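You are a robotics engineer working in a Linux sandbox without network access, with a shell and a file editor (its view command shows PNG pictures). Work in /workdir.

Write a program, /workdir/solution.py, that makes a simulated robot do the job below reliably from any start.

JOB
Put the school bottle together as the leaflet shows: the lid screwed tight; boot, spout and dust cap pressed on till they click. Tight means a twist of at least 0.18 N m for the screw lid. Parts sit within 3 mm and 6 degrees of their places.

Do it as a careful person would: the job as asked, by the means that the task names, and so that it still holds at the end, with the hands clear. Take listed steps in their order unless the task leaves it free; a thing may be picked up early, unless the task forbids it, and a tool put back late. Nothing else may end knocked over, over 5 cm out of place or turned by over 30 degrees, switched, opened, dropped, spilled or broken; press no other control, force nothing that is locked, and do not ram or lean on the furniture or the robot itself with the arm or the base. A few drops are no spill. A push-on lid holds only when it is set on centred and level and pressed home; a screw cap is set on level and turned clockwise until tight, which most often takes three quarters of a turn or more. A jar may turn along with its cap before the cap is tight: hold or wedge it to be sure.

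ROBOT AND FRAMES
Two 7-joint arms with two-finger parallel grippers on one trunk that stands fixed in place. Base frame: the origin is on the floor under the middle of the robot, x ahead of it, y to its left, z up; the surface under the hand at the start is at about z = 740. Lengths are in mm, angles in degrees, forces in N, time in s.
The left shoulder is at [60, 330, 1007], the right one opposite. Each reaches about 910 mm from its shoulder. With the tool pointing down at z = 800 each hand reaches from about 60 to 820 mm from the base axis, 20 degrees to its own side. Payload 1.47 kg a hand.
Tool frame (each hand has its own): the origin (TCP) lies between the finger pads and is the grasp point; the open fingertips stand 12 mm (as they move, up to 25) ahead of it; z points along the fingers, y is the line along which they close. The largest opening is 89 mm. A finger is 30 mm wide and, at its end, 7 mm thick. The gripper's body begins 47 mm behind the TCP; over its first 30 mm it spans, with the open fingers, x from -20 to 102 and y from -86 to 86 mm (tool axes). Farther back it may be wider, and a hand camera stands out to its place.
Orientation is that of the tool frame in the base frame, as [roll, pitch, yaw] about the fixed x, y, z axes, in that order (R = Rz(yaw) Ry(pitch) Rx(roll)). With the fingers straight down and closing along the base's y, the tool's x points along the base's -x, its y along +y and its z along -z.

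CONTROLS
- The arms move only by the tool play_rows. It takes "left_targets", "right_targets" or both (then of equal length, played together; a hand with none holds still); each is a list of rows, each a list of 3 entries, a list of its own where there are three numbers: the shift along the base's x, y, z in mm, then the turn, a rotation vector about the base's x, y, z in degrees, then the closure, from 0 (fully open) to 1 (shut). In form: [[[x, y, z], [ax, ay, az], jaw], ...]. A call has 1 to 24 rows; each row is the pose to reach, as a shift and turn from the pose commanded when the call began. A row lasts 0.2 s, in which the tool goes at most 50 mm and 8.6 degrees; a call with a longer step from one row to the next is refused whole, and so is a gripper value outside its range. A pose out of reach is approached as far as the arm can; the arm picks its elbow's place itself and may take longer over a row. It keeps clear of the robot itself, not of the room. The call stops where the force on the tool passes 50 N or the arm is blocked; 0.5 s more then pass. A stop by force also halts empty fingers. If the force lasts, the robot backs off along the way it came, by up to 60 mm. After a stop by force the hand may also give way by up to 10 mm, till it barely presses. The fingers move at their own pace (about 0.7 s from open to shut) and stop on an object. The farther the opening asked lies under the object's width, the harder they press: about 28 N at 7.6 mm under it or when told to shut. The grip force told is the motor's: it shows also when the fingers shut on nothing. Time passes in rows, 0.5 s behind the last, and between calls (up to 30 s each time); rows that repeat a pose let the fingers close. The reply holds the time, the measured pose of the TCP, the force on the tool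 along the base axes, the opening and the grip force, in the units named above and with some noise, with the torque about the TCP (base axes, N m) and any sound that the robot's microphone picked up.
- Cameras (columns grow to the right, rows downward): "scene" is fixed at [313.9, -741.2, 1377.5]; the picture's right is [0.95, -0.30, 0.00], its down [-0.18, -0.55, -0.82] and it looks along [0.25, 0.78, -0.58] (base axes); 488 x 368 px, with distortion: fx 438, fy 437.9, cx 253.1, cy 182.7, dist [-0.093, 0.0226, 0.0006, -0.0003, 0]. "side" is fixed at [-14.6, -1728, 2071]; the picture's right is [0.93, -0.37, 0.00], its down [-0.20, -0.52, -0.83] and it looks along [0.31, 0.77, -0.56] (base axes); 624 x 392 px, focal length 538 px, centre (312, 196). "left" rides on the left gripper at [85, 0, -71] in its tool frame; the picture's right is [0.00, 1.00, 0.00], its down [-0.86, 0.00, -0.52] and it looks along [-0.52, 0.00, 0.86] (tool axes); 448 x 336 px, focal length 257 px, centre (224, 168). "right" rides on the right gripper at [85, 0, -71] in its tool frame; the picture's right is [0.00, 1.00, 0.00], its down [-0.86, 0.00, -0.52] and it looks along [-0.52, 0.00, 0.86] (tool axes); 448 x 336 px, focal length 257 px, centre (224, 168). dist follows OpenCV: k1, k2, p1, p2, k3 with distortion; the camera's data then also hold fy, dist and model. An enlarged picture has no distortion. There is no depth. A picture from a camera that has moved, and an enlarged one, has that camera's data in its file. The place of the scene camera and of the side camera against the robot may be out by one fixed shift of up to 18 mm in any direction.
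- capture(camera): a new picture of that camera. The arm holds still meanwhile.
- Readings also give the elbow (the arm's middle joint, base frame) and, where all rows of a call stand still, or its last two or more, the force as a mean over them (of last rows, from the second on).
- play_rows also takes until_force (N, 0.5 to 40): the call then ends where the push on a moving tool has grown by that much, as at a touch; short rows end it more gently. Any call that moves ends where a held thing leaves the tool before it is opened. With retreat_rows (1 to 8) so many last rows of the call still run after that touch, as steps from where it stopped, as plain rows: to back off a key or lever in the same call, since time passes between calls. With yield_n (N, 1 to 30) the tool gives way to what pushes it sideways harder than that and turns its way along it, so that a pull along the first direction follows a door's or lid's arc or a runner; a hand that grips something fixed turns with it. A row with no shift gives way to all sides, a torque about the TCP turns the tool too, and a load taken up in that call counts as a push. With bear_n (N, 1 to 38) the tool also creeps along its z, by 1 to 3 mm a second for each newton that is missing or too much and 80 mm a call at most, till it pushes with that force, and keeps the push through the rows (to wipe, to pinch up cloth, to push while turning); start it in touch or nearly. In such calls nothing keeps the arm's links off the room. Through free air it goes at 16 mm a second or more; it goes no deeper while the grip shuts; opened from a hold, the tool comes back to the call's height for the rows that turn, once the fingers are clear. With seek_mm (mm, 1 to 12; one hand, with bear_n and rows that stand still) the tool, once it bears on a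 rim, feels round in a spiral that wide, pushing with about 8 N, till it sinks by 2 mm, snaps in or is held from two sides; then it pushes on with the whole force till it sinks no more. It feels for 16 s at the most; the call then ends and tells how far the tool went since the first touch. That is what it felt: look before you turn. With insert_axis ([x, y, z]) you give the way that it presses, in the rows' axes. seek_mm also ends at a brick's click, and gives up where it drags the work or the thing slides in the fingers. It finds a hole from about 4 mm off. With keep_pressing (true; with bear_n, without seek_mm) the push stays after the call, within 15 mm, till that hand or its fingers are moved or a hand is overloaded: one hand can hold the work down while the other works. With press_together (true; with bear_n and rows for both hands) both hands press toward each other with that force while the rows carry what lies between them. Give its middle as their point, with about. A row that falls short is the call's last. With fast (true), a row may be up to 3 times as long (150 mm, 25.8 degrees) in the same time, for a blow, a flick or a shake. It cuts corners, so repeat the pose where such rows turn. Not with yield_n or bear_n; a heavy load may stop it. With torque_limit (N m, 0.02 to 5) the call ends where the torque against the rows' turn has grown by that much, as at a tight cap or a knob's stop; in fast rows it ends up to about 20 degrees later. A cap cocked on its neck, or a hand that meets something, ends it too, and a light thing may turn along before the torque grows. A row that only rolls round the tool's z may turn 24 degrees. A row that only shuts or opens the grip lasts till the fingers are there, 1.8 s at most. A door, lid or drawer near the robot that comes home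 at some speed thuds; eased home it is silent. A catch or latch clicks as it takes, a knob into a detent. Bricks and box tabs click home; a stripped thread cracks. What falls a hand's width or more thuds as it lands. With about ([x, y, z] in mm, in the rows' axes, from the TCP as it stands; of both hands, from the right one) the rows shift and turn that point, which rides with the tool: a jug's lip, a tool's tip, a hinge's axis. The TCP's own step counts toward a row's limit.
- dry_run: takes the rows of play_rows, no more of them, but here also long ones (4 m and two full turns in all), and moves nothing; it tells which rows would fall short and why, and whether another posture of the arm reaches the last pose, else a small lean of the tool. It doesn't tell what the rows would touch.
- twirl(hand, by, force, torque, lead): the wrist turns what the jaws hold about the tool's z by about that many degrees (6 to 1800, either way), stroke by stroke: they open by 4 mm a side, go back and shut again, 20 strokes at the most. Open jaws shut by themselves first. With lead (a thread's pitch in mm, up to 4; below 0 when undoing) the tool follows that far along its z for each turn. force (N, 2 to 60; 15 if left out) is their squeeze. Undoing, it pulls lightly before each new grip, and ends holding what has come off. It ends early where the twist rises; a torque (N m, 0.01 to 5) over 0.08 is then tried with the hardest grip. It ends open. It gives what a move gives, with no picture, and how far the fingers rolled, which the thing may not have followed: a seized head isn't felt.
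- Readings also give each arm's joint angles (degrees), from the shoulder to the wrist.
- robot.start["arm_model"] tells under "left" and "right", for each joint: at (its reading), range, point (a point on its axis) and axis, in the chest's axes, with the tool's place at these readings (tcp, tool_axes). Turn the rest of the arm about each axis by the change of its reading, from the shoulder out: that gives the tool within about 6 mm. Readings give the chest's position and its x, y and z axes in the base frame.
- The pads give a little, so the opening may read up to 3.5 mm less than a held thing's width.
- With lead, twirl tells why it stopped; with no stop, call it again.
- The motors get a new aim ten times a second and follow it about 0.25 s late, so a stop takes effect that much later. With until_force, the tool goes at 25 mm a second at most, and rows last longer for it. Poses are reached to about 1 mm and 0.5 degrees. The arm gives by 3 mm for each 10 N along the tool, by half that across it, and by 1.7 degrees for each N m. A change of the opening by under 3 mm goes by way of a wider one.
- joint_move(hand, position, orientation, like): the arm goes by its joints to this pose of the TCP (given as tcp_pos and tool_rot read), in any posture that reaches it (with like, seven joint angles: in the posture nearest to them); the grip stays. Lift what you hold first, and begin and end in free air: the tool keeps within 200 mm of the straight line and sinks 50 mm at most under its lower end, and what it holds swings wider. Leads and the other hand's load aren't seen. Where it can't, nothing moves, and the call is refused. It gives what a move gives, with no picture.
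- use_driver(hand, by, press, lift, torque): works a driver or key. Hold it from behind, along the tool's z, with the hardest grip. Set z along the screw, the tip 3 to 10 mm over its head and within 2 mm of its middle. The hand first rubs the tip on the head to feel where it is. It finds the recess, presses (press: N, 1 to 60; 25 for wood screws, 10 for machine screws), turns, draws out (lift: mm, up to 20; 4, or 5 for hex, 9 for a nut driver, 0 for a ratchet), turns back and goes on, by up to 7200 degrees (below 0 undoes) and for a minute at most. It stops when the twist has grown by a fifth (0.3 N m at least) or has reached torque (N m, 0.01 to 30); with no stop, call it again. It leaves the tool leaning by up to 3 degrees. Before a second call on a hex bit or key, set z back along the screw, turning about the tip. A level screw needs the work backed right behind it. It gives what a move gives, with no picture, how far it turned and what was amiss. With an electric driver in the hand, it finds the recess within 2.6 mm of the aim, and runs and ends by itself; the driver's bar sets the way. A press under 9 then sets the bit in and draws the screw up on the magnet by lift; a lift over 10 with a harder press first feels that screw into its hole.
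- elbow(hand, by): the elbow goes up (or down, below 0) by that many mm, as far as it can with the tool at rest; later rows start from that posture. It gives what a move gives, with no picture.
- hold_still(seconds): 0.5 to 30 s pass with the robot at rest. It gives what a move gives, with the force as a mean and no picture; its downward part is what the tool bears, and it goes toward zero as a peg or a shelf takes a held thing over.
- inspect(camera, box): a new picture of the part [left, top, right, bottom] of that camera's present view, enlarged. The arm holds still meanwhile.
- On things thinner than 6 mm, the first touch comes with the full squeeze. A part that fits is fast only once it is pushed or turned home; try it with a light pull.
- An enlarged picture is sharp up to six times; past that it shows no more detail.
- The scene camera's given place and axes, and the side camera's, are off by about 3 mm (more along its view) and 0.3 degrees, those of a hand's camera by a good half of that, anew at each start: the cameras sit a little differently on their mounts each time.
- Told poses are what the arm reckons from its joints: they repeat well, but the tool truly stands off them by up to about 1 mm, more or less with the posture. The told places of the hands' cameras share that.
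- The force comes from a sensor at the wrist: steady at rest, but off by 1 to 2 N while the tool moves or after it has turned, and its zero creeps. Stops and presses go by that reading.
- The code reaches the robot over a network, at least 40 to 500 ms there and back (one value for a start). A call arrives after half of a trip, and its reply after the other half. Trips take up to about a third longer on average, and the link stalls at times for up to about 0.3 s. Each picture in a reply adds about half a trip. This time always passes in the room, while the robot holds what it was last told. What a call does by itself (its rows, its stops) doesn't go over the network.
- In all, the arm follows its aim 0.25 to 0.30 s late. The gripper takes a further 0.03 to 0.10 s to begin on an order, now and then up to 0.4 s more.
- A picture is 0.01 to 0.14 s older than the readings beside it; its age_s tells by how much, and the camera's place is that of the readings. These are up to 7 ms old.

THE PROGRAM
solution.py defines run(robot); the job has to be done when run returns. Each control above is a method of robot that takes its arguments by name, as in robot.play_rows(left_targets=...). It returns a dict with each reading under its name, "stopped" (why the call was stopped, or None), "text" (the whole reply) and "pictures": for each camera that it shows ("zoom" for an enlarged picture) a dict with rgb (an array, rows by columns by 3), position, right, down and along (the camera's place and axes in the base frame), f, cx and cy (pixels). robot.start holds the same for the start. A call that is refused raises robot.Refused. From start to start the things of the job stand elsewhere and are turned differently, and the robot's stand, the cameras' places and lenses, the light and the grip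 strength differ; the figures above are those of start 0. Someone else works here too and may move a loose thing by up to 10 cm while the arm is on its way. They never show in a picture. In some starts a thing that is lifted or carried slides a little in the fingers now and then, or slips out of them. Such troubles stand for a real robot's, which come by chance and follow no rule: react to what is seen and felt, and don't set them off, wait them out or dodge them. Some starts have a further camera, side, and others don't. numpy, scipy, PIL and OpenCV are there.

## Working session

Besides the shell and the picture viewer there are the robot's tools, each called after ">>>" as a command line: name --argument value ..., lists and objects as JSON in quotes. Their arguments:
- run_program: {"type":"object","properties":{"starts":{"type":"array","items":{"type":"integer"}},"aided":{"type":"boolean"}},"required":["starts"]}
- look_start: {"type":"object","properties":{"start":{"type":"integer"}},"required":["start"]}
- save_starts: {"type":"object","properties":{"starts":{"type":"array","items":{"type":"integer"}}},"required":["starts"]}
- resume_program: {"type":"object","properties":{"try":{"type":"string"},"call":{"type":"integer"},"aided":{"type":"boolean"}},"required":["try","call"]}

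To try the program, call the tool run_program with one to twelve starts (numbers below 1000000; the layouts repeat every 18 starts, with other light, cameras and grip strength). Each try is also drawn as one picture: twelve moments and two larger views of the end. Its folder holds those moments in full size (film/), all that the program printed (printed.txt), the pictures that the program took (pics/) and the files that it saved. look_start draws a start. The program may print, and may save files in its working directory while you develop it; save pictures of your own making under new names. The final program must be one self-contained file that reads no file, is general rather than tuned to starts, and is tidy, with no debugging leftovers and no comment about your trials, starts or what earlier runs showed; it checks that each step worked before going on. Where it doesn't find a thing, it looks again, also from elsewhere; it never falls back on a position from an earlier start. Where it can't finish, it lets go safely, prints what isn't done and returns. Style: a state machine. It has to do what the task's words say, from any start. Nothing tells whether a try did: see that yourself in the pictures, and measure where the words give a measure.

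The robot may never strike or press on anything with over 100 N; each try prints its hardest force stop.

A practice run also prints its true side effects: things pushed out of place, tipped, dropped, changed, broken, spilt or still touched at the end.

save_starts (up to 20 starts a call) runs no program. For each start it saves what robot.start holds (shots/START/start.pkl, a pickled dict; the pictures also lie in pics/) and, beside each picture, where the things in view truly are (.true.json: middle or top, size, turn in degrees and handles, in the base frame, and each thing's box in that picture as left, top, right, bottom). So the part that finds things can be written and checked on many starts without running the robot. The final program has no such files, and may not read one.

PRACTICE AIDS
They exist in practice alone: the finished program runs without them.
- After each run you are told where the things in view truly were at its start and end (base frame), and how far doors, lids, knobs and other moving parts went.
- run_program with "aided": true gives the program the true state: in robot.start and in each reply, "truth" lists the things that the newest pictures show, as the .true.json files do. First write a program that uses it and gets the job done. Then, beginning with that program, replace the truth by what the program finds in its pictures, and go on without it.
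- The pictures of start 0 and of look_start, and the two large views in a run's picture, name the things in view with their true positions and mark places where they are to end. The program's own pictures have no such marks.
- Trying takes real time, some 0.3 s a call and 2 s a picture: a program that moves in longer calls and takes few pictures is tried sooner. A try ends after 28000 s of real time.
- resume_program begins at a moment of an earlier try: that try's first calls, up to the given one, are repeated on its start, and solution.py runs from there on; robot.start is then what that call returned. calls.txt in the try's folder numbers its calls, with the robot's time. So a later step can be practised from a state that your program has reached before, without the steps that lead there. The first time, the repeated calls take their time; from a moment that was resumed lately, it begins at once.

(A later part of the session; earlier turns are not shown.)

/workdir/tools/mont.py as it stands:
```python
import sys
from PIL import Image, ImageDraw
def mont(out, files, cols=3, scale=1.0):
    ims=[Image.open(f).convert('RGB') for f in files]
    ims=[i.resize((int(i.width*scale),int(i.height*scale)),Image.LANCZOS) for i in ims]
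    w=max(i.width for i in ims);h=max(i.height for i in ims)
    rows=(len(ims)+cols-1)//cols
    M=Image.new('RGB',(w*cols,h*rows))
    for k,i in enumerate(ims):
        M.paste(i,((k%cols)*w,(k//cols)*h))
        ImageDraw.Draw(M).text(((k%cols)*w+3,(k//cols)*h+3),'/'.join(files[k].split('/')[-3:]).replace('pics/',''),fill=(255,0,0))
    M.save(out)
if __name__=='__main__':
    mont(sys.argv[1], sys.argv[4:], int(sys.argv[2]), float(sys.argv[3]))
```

View /workdir/view/a.png

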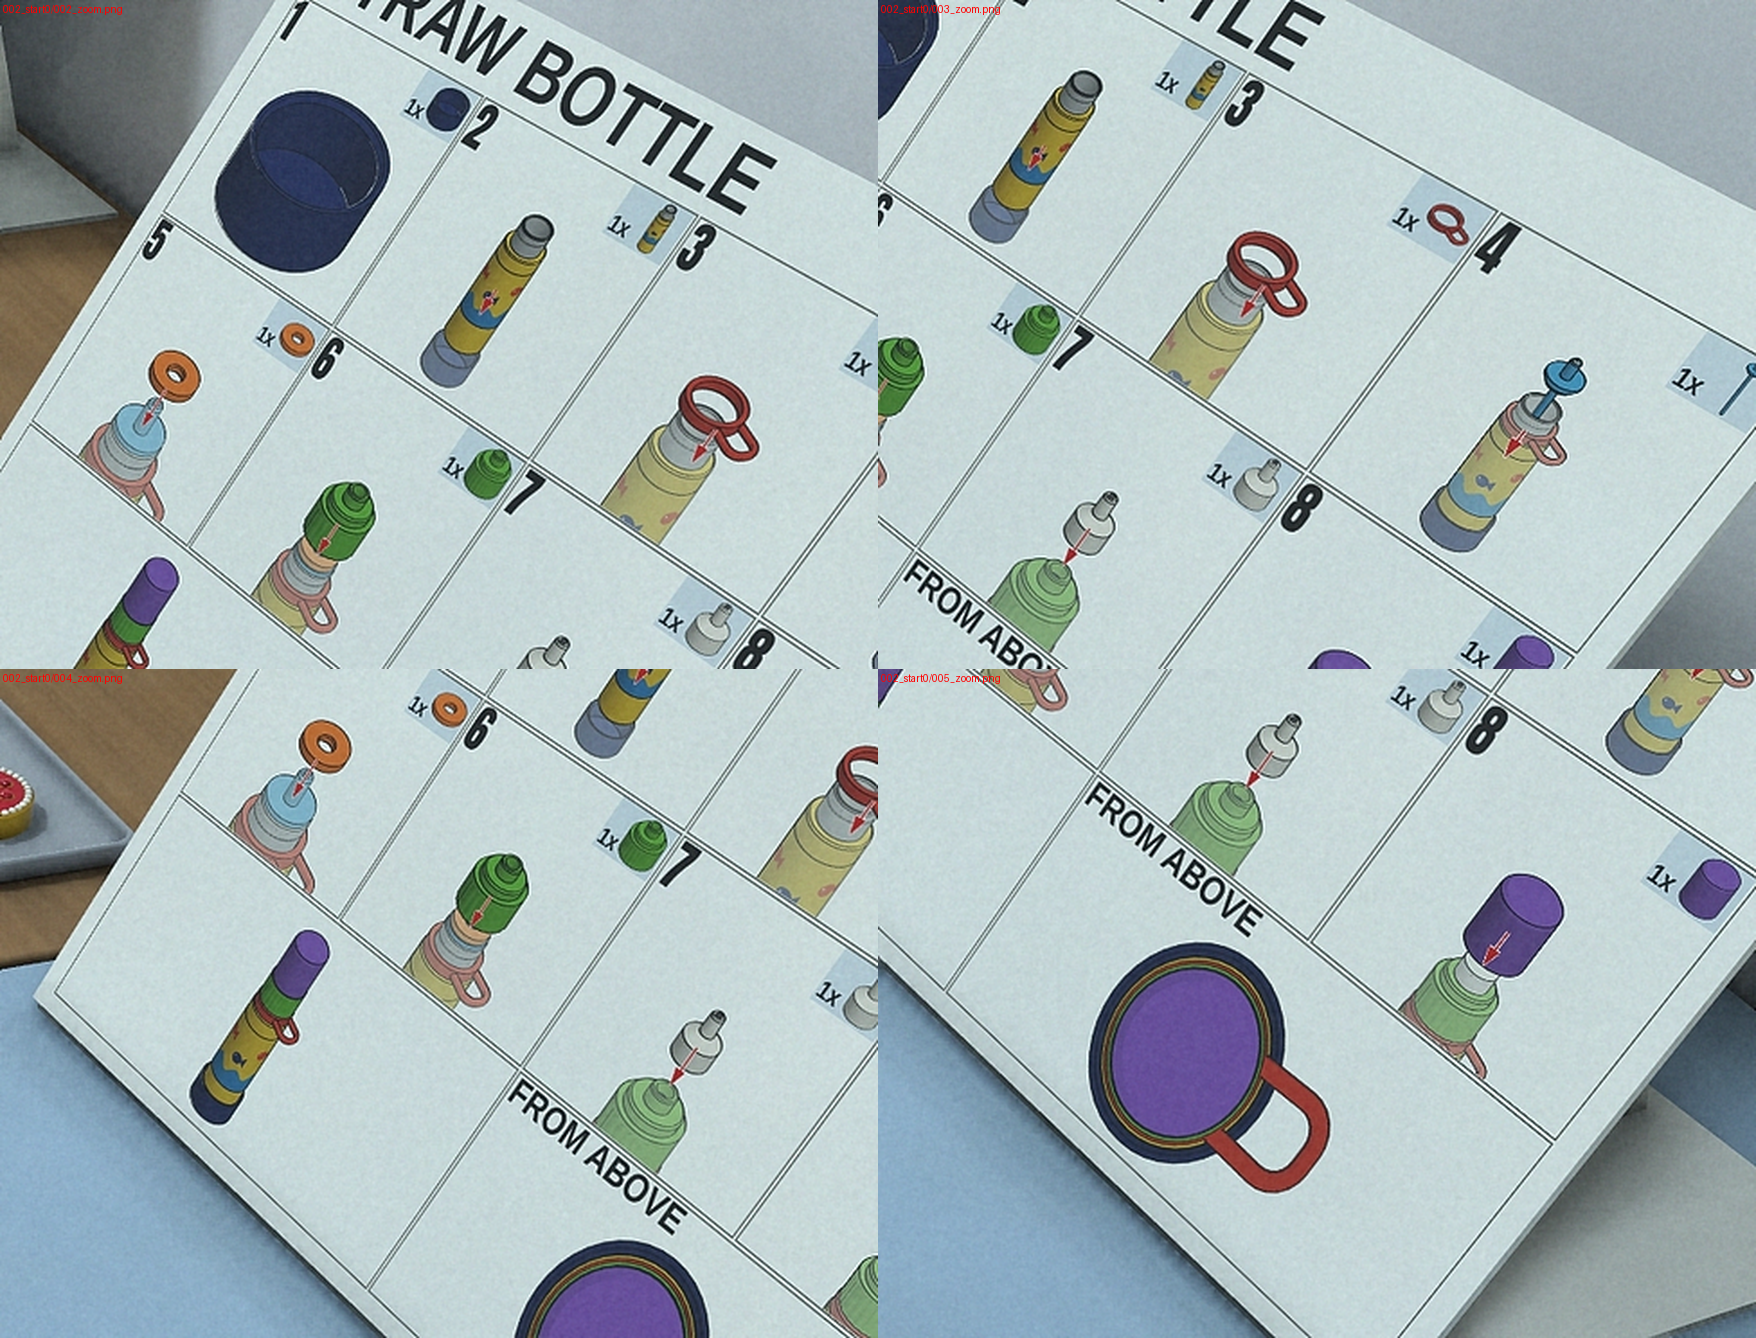

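View /workdir/view/b.png

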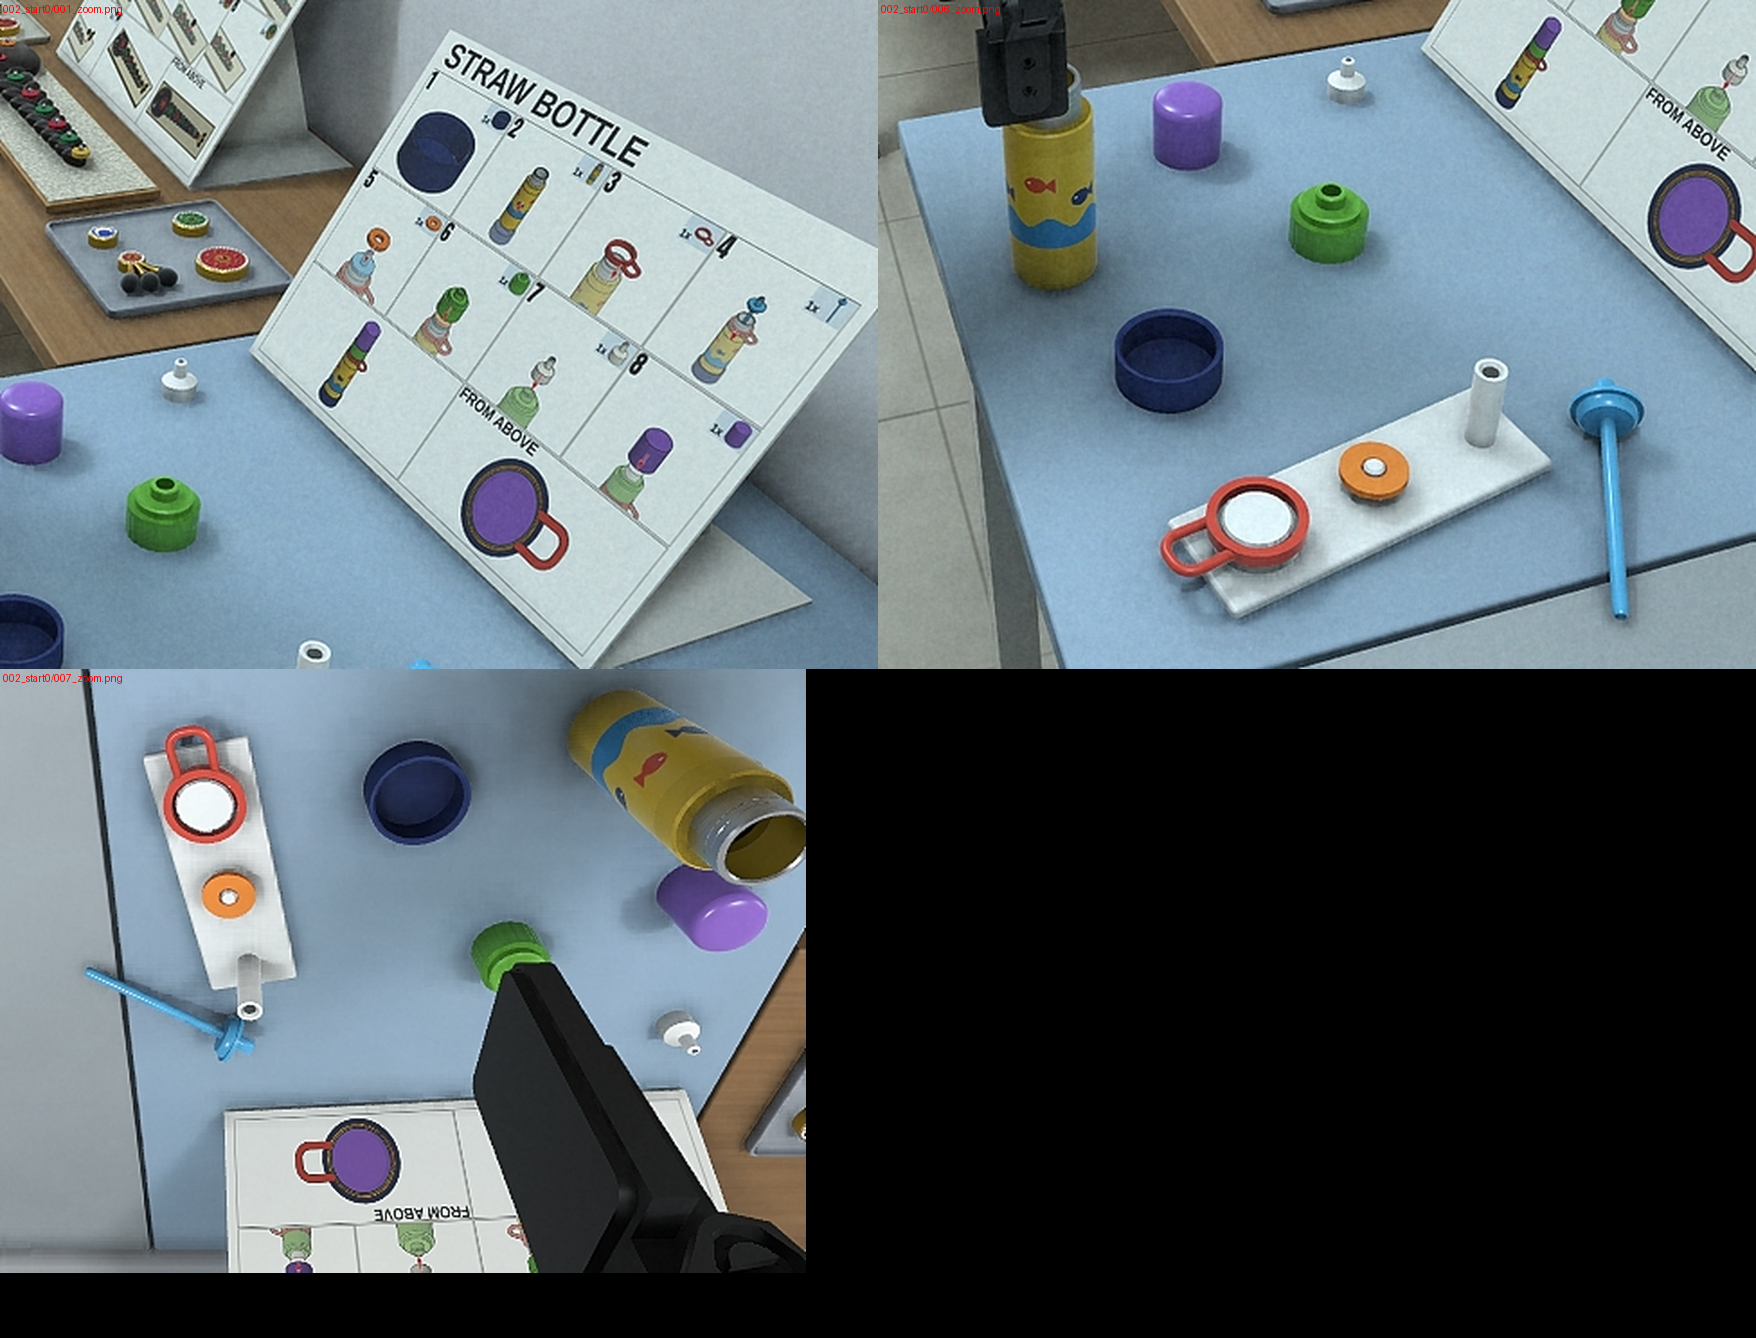

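```bash
cd /workdir; cat > tools/truth.py <<'E'
import json,glob,pickle,sys
def truth(s):
    d={}
    for f in glob.glob(f'/workdir/shots/{s}/pics/*.true.json'):
        for t in json.load(open(f))['things']:
            d[t['name']]=t
    return d
if __name__=='__main__':
  for s in range(18):
    st=pickle.load(open(f'shots/{s}/start.pkl','rb'))
    print('==',s,list(st['pictures']),st['left_tcp_pos'],st['right_tcp_pos'],st['chest position'],st['pictures']['scene']['position'])
    for n,t in sorted(truth(s).items()):
        if n.split()[-1] in ('boot','ring','straw','bottle','lid','spout','cap','stand'):
            print('  ',n[:8],*[int(x) for x in t['centre']],'|',*[int(x) for x in t['size']],'|',int(t['yaw']),t['tilt'],end=';')
    print()
E
python3 tools/truth.py; python3 tools/mont.py view/a.png 3 1.2 shots/{0,1,2,3,4,5,6,7,8}/pics/000_scene.png; python3 tools/mont.py view/b.png 3 1.2 shots/{9,10,11,12,13,14,15,16,17}/pics/000_scene.png
```

```text
== 0 ['scene', 'right', 'left', 'side'] [431.0, 169.1, 1004.2] [396.6, -237.4, 1073.0] [0.1, -0.0, 1007.0] [ 313.9 -741.2 1377.5]
   bottle b 509 -117 753 | 64 64 26 | 25 0;   carry ri 499 -258 762 | 82 54 8 | -168 0;   drinking 733 138 755 | 28 28 31 | 54 0;   drinking 706 -287 753 | 41 41 151 | 151 83;   drying s 582 -241 770 | 70 210 60 | -78 0;   dust cap 593 103 764 | 50 50 48 | -29 0;   school b 470 7 813 | 56 56 146 | 119 0;   screw li 651 -23 761 | 52 52 41 | 154 0;   sealing  586 -240 760 | 38 38 4 | 102 0;
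== 1 ['scene', 'right', 'left', 'side'] [394.3, 241.7, 1059.3] [450.3, -106.1, 988.7] [-0.0, 0.1, 1007.0] [ 844.4 -352.8 1562.8]
   bottle b 642 37 753 | 64 64 26 | 27 0;   carry ri 538 -63 762 | 82 54 8 | 164 0;   drinking 385 245 755 | 28 28 31 | 141 0;   drinking 414 -16 753 | 41 41 151 | 170 83;   drying s 619 -86 770 | 70 210 60 | -106 0;   dust cap 545 258 764 | 50 50 48 | -87 0;   school b 607 143 813 | 56 56 146 | 6 0;   screw li 499 142 761 | 52 52 41 | -14 0;   sealing  624 -87 760 | 38 38 4 | 74 0;
== 2 ['scene', 'right', 'left', 'side'] [437.1, 151.7, 1023.9] [375.1, -115.5, 1070.6] [0.0, -0.0, 1006.9] [ 316.7 -628.  1468.2]
   bottle b 490 66 753 | 64 64 26 | -67 0;   carry ri 400 -262 762 | 82 54 8 | 169 0;   drinking 743 108 755 | 28 28 31 | 179 0;   drinking 706 0 753 | 41 41 151 | 22 83;   drying s 483 -279 770 | 70 210 60 | -101 0;   dust cap 612 -113 764 | 50 50 48 | -155 0;   school b 444 -108 813 | 56 56 146 | 134 0;   screw li 600 28 761 | 52 52 41 | 132 0;   sealing  487 -280 760 | 38 38 4 | 79 0;
== 3 ['scene', 'right', 'left', 'side'] [379.3, 98.6, 1084.4] [382.7, -260.8, 1088.9] [0.1, -0.1, 1006.9] [ 184.3  507.6 1306.8]
   bottle b 488 103 753 | 64 64 26 | -91 0;   carry ri 489 -260 762 | 82 54 8 | -180 0;   drinking 470 -110 755 | 28 28 31 | 7 0;   drinking 481 -351 753 | 41 41 151 | -81 83;   drying s 573 -260 770 | 70 210 60 | -90 0;   dust cap 555 -148 764 | 50 50 48 | 178 0;   school b 606 -63 813 | 56 56 146 | 45 0;   screw li 585 34 761 | 52 52 41 | 174 0;   sealing  578 -260 760 | 38 38 4 | 90 0;
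== 4 ['scene', 'right', 'left', 'side'] [385.6, 67.7, 1072.3] [448.7, -231.2, 1003.0] [0.1, -0.0, 1007.0] [ 233.   441.4 1491.9]
   bottle b 472 -43 753 | 64 64 26 | 139 0;   carry ri 407 -211 762 | 82 54 8 | -171 0;   drinking 605 8 755 | 28 28 31 | -143 0;   drinking 696 -98 753 | 41 41 151 | 158 83;   drying s 490 -197 770 | 70 210 60 | -81 0;   dust cap 572 -66 764 | 50 50 48 | 174 0;   school b 752 -250 813 | 56 56 146 | -86 0;   screw li 638 123 761 | 52 52 41 | -106 0;   sealing  495 -197 760 | 38 38 4 | 99 0;
== 5 ['scene', 'right', 'left', 'side'] [374.8, 114.7, 1084.6] [372.1, -274.2, 1071.7] [-0.2, -0.2, 1007.0] [ 253.2  600.7 1411.4]
   bottle b 346 -198 753 | 64 64 26 | 107 0;   carry ri 452 -179 762 | 82 54 8 | -180 0;   drinking 587 -41 755 | 28 28 31 | -49 0;   drinking 339 -46 751 | 41 41 151 | 62 81;   drying s 536 -178 770 | 70 210 60 | -90 0;   dust cap 413 176 764 | 50 50 48 | -66 0;   school b 567 171 813 | 56 56 146 | 177 0;   screw li 338 63 761 | 52 52 41 | -39 0;   sealing  541 -178 760 | 38 38 4 | 90 0;
== 6 ['scene', 'right', 'left', 'side'] [392.8, 244.6, 1089.5] [509.1, -92.4, 1032.5] [-0.0, -0.1, 1007.0] [ 388.4 -568.2 1441.3]
   bottle b 439 237 753 | 64 64 26 | 26 0;   carry ri 450 -145 762 | 82 54 8 | -175 0;   drinking 617 116 755 | 28 28 31 | 74 0;   drinking 634 -118 753 | 41 41 151 | -130 83;   drying s 534 -137 770 | 70 210 60 | -85 0;   dust cap 554 87 764 | 50 50 48 | 176 0;   school b 433 4 813 | 56 56 146 | 104 0;   screw li 718 15 761 | 52 52 41 | 169 0;   sealing  539 -136 760 | 38 38 4 | 95 0;
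== 7 ['scene', 'right', 'left', 'side'] [383.5, 258.9, 1070.0] [444.3, -130.9, 980.7] [-0.1, -0.1, 1006.9] [ 404.9  715.3 1345.5]
   bottle b 492 42 753 | 64 64 26 | 83 0;   carry ri 434 -107 762 | 82 54 8 | 174 0;   drinking 531 197 755 | 28 28 31 | 2 0;   drinking 608 33 753 | 41 41 151 | -144 83;   drying s 518 -115 770 | 70 210 60 | -96 0;   dust cap 361 50 764 | 50 50 48 | -52 0;   school b 671 237 813 | 56 56 146 | 154 0;   screw li 682 -73 761 | 52 52 41 | -71 0;   sealing  523 -116 760 | 38 38 4 | 84 0;
== 8 ['scene', 'right', 'left', 'side'] [428.7, 173.1, 1072.5] [432.9, -162.5, 1018.7] [0.1, -0.1, 1006.9] [ 670.7  451.1 1583.3]
   bottle b 478 146 753 | 64 64 26 | -139 0;   carry ri 474 -141 762 | 82 54 8 | -166 0;   drinking 360 3 755 | 28 28 31 | -51 0;   drinking 628 -153 763 | 41 41 151 | 50 93;   drying s 555 -120 770 | 70 210 60 | -76 0;   dust cap 671 53 764 | 50 50 48 | 119 0;   school b 494 -4 813 | 56 56 146 | -87 0;   screw li 586 87 761 | 52 52 41 | 155 0;   sealing  560 -119 760 | 38 38 4 | 105 0;
== 9 ['scene', 'right', 'left', 'side'] [448.2, 117.1, 1023.3] [411.5, -311.1, 1065.9] [-0.0, -0.2, 1006.9] [ 770.1  565.8 1819.8]
   bottle b 626 -70 753 | 64 64 26 | 135 0;   carry ri 486 -201 762 | 82 54 8 | 180 0;   drinking 480 50 755 | 28 28 31 | -135 0;   drinking 419 -270 753 | 41 41 151 | 65 83;   drying s 570 -201 770 | 70 210 60 | -90 0;   dust cap 483 128 764 | 50 50 48 | -43 0;   school b 513 -94 813 | 56 56 146 | -152 0;   screw li 430 -40 761 | 52 52 41 | -2 0;   sealing  575 -201 760 | 38 38 4 | 90 0;
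== 10 ['scene', 'right', 'left', 'side'] [409.5, 215.8, 1085.0] [441.5, -138.6, 1038.9] [0.0, -0.2, 1007.2] [ 471.4  654.3 1435.9]
   bottle b 551 87 753 | 64 64 26 | 147 0;   carry ri 423 -40 762 | 82 54 8 | -175 0;   drinking 496 163 755 | 28 28 31 | 81 0;   drinking 689 -118 753 | 41 41 151 | 41 83;   drying s 507 -33 770 | 70 210 60 | -85 0;   dust cap 408 93 764 | 50 50 48 | 32 0;   school b 693 69 813 | 56 56 146 | 131 0;   screw li 707 202 761 | 52 52 41 | -133 0;   sealing  512 -33 760 | 38 38 4 | 95 0;
== 11 ['scene', 'right', 'left', 'side'] [480.4, 273.4, 1011.0] [433.0, -163.9, 1038.0] [-0.1, -0.0, 1007.1] [ 302.6 -932.  1613.1]
   bottle b 522 64 753 | 64 64 26 | 153 0;   carry ri 507 -174 762 | 82 54 8 | 172 0;   drinking 470 191 755 | 28 28 31 | -177 0;   drinking 394 -126 753 | 41 41 151 | 16 83;   drying s 590 -185 770 | 70 210 60 | -98 0;   dust cap 615 156 764 | 50 50 48 | 10 0;   school b 643 -45 813 | 56 56 146 | 102 0;   screw li 431 48 761 | 52 52 41 | -16 0;   sealing  595 -186 760 | 38 38 4 | 82 0;
== 12 ['scene', 'right', 'left', 'side'] [400.2, 232.4, 1084.4] [444.2, -130.4, 1039.5] [-0.0, 0.0, 1007.1] [  12.6  908.3 1497.7]
   bottle b 550 201 753 | 64 64 26 | 167 0;   carry ri 426 -136 762 | 82 54 8 | -158 0;   drinking 461 94 755 | 28 28 31 | 29 0;   drinking 724 42 753 | 41 41 151 | 0 83;   drying s 504 -104 770 | 70 210 60 | -68 0;   dust cap 684 184 764 | 50 50 48 | 104 0;   school b 557 30 813 | 56 56 146 | -100 0;   screw li 423 178 761 | 52 52 41 | -180 0;   sealing  509 -102 760 | 38 38 4 | 112 0;
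== 13 ['scene', 'right', 'left', 'side'] [570.1, 231.3, 991.5] [416.4, -201.9, 1067.6] [-0.1, 0.0, 1007.0] [ -85.7  430.4 1410.6]
   bottle b 623 -68 753 | 64 64 26 | 98 0;   carry ri 476 -222 762 | 82 54 8 | -166 0;   drinking 362 138 755 | 28 28 31 | 121 0;   drinking 385 -111 753 | 41 41 151 | -51 83;   drying s 558 -202 770 | 70 210 60 | -76 0;   dust cap 337 28 764 | 50 50 48 | 110 0;   school b 582 47 813 | 56 56 146 | 84 0;   screw li 441 39 761 | 52 52 41 | -161 0;   sealing  563 -200 760 | 38 38 4 | 104 0;
== 14 ['scene', 'right', 'left', 'side'] [435.1, 157.8, 1018.9] [443.6, -132.3, 1061.6] [0.0, 0.1, 1006.9] [ 396.5 -592.6 1532.7]
   bottle b 426 133 753 | 64 64 26 | 48 0;   carry ri 561 -117 762 | 82 54 8 | 144 0;   drinking 700 38 755 | 28 28 31 | -90 0;   drinking 673 -242 753 | 41 41 151 | 83 83;   drying s 629 -166 770 | 70 210 60 | -126 0;   dust cap 634 138 764 | 50 50 48 | -25 0;   school b 497 37 813 | 56 56 146 | -103 0;   screw li 409 -119 761 | 52 52 41 | -119 0;   sealing  633 -169 760 | 38 38 4 | 54 0;
== 15 ['scene', 'right', 'left', 'side'] [453.0, 94.7, 986.3] [466.5, -359.3, 984.1] [0.1, -0.0, 1007.1] [  17.8 -483.9 1540.1]
   bottle b 415 -25 753 | 64 64 26 | -71 0;   carry ri 449 -178 762 | 82 54 8 | -180 0;   drinking 488 -44 755 | 28 28 31 | -81 0;   drinking 496 -280 753 | 41 41 151 | -34 83;   drying s 533 -178 770 | 70 210 60 | -90 0;   dust cap 604 40 764 | 50 50 48 | 72 0;   school b 586 -45 813 | 56 56 146 | 72 0;   screw li 425 90 761 | 52 52 41 | -118 0;   sealing  538 -178 760 | 38 38 4 | 90 0;
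== 16 ['scene', 'right', 'left', 'side'] [480.6, 412.6, 1072.6] [460.1, -50.0, 1011.4] [0.3, -0.0, 1007.0] [ 322.5 -485.6 1429.1]
   bottle b 446 262 753 | 64 64 26 | -93 0;   carry ri 424 -67 762 | 82 54 8 | 177 0;   drinking 547 9 755 | 28 28 31 | 119 0;   drinking 550 156 753 | 41 41 151 | 30 83;   drying s 508 -72 770 | 70 210 60 | -93 0;   dust cap 677 114 764 | 50 50 48 | 127 0;   school b 688 251 813 | 56 56 146 | 60 0;   screw li 420 80 761 | 52 52 41 | -91 0;   sealing  513 -72 760 | 38 38 4 | 87 0;
== 17 ['scene', 'right', 'left', 'side'] [414.5, 206.0, 1026.8] [499.2, -254.1, 983.2] [-0.1, 0.1, 1007.0] [ 619.9  418.4 1572.9]
   bottle b 617 -61 753 | 64 64 26 | 3 0;   carry ri 489 -160 762 | 82 54 8 | -180 0;   drinking 391 173 755 | 28 28 31 | -26 0;   drinking 485 -268 753 | 41 41 151 | 117 83;   drying s 573 -160 770 | 70 210 60 | -90 0;   dust cap 539 97 764 | 50 50 48 | 74 0;   school b 683 84 813 | 56 56 146 | -14 0;   screw li 446 32 761 | 52 52 41 | -40 0;   sealing  578 -160 760 | 38 38 4 | 90 0;
```

View /workdir/view/a.png

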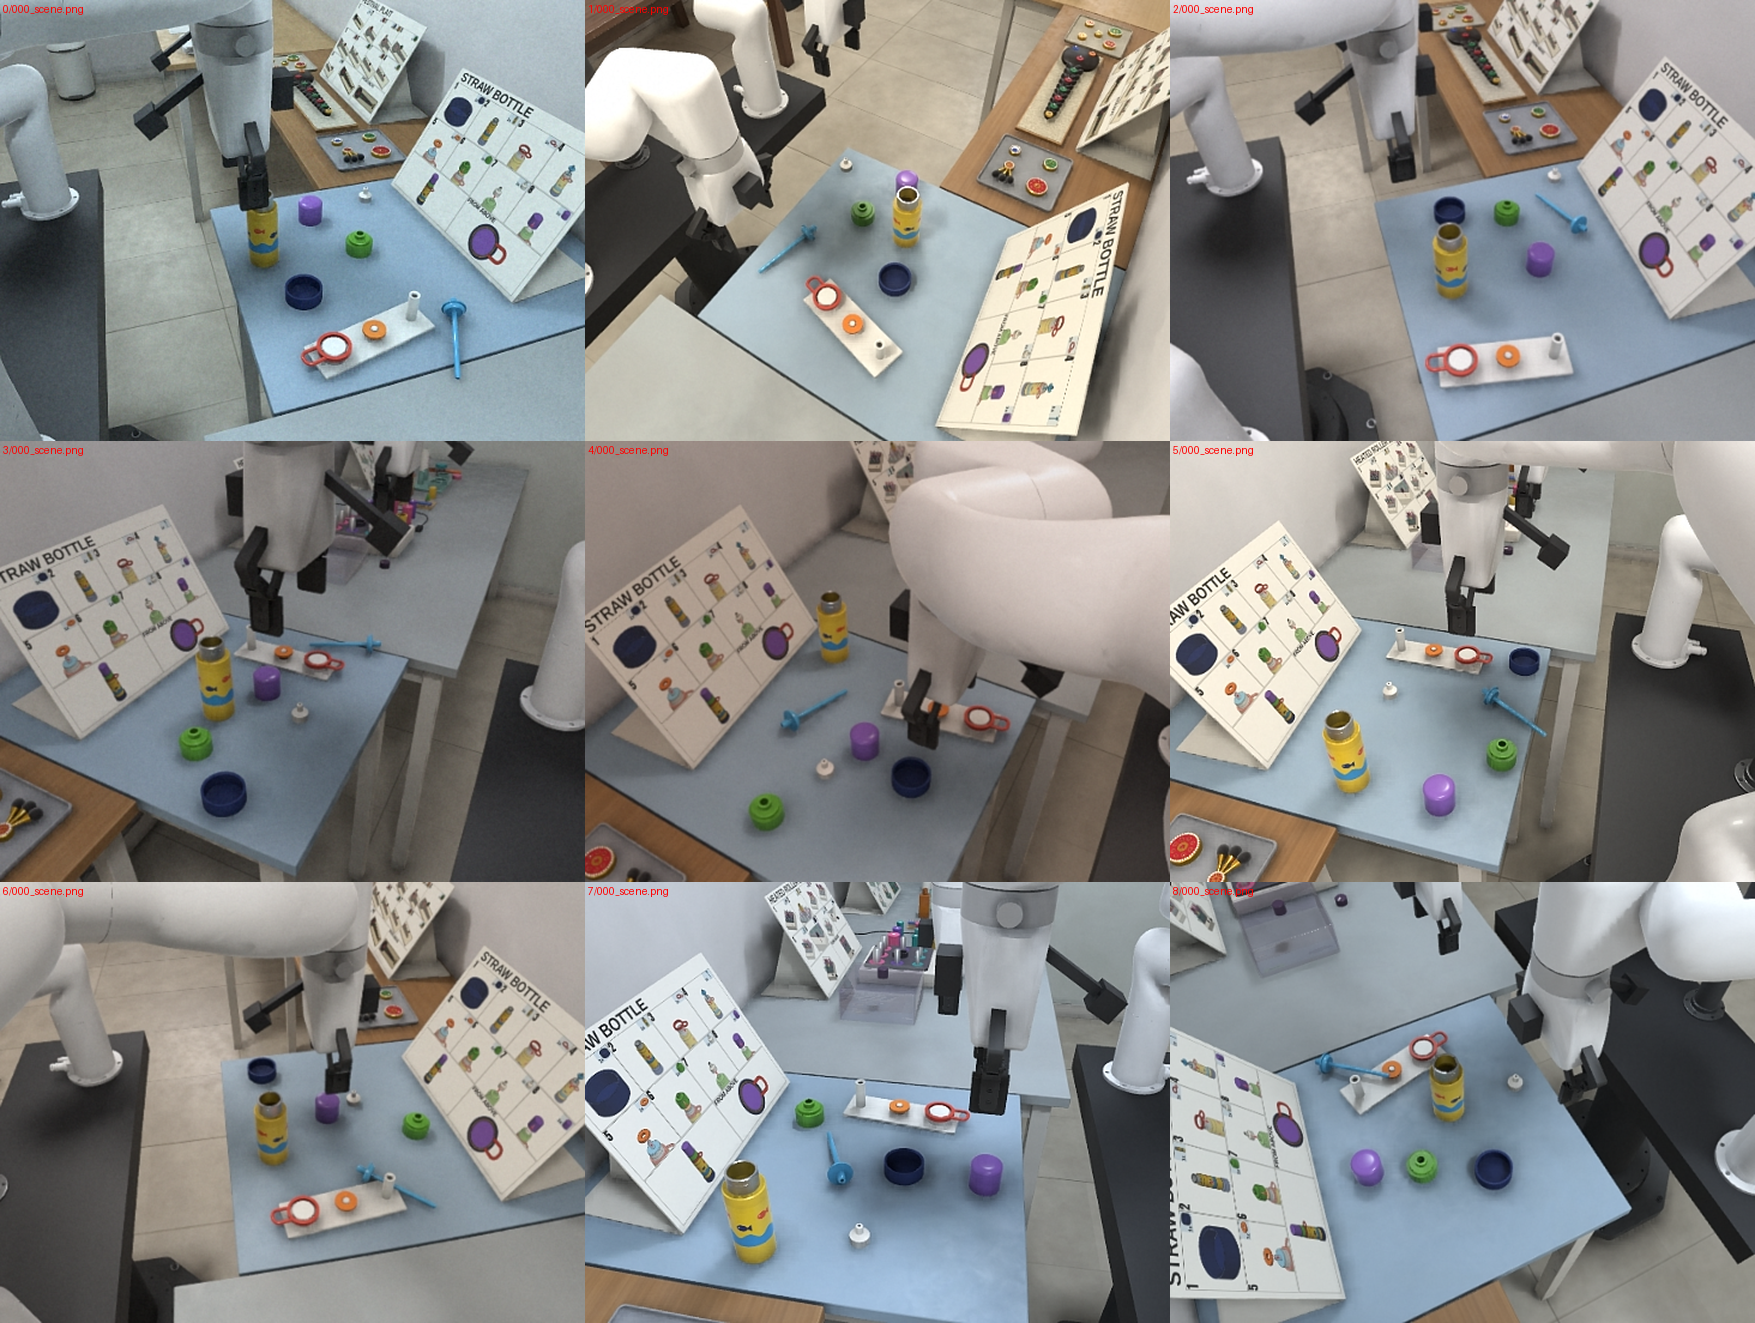

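View /workdir/view/b.png

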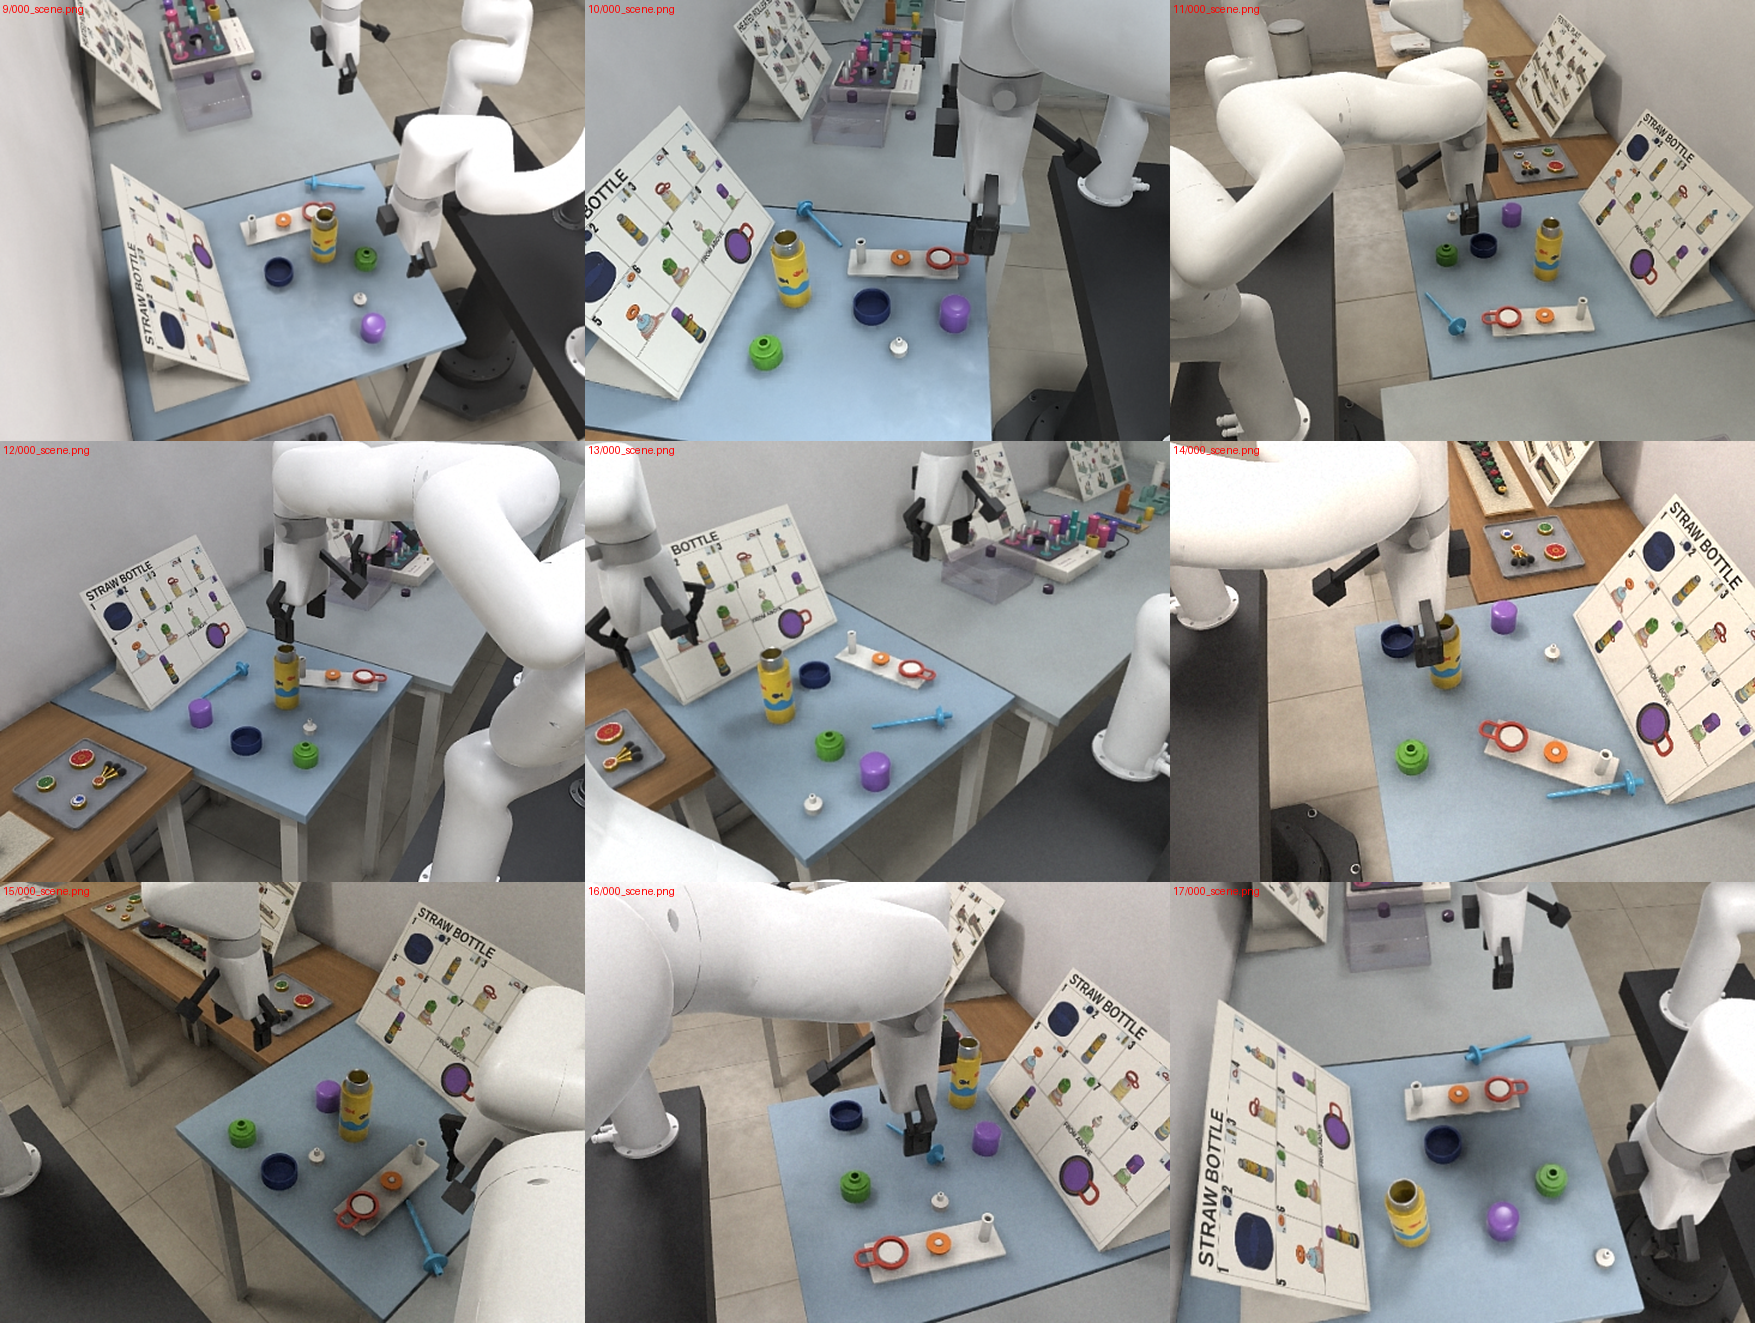

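>>> save_starts --starts '[18,19,20,21,22,23,24,25,26,27,28,29,30,31,32,33,34,35]'

```text
shots/18: start.pkl, pics/000_scene.true.json, pics/000_right.true.json, pics/000_left.true.json, pics/000_side.true.json
shots/19: start.pkl, pics/000_scene.true.json, pics/000_right.true.json, pics/000_left.true.json, pics/000_side.true.json
shots/20: start.pkl, pics/000_scene.true.json, pics/000_right.true.json, pics/000_left.true.json, pics/000_side.true.json
shots/21: start.pkl, pics/000_scene.true.json, pics/000_right.true.json, pics/000_left.true.json, pics/000_side.true.json
shots/22: start.pkl, pics/000_scene.true.json, pics/000_right.true.json, pics/000_left.true.json, pics/000_side.true.json
shots/23: start.pkl, pics/000_scene.true.json, pics/000_right.true.json, pics/000_left.true.json, pics/000_side.true.json
shots/24: start.pkl, pics/000_scene.true.json, pics/000_right.true.json, pics/000_left.true.json, pics/000_side.true.json
shots/25: start.pkl, pics/000_scene.true.json, pics/000_right.true.json, pics/000_left.true.json, pics/000_side.true.json
shots/26: start.pkl, pics/000_scene.true.json, pics/000_right.true.json, pics/000_left.true.json, pics/000_side.true.json
shots/27: start.pkl, pics/000_scene.true.json, pics/000_right.true.json, pics/000_left.true.json, pics/000_side.true.json
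shots/28: start.pkl, pics/000_scene.true.json, pics/000_right.true.json, pics/000_left.true.json, pics/000_side.true.json
shots/29: start.pkl, pics/000_scene.true.json, pics/000_right.true.json, pics/000_left.true.json, pics/000_side.true.json
shots/30: start.pkl, pics/000_scene.true.json, pics/000_right.true.json, pics/000_left.true.json, pics/000_side.true.json
shots/31: start.pkl, pics/000_scene.true.json, pics/000_right.true.json, pics/000_left.true.json, pics/000_side.true.json
shots/32: start.pkl, pics/000_scene.true.json, pics/000_right.true.json, pics/000_left.true.json, pics/000_side.true.json
shots/33: start.pkl, pics/000_scene.true.json, pics/000_right.true.json, pics/000_left.true.json, pics/000_side.true.json
shots/34: start.pkl, pics/000_scene.true.json, pics/000_right.true.json, pics/000_left.true.json, pics/000_side.true.json
shots/35: start.pkl, pics/000_scene.true.json, pics/000_right.true.json, pics/000_left.true.json, pics/000_side.true.json
```

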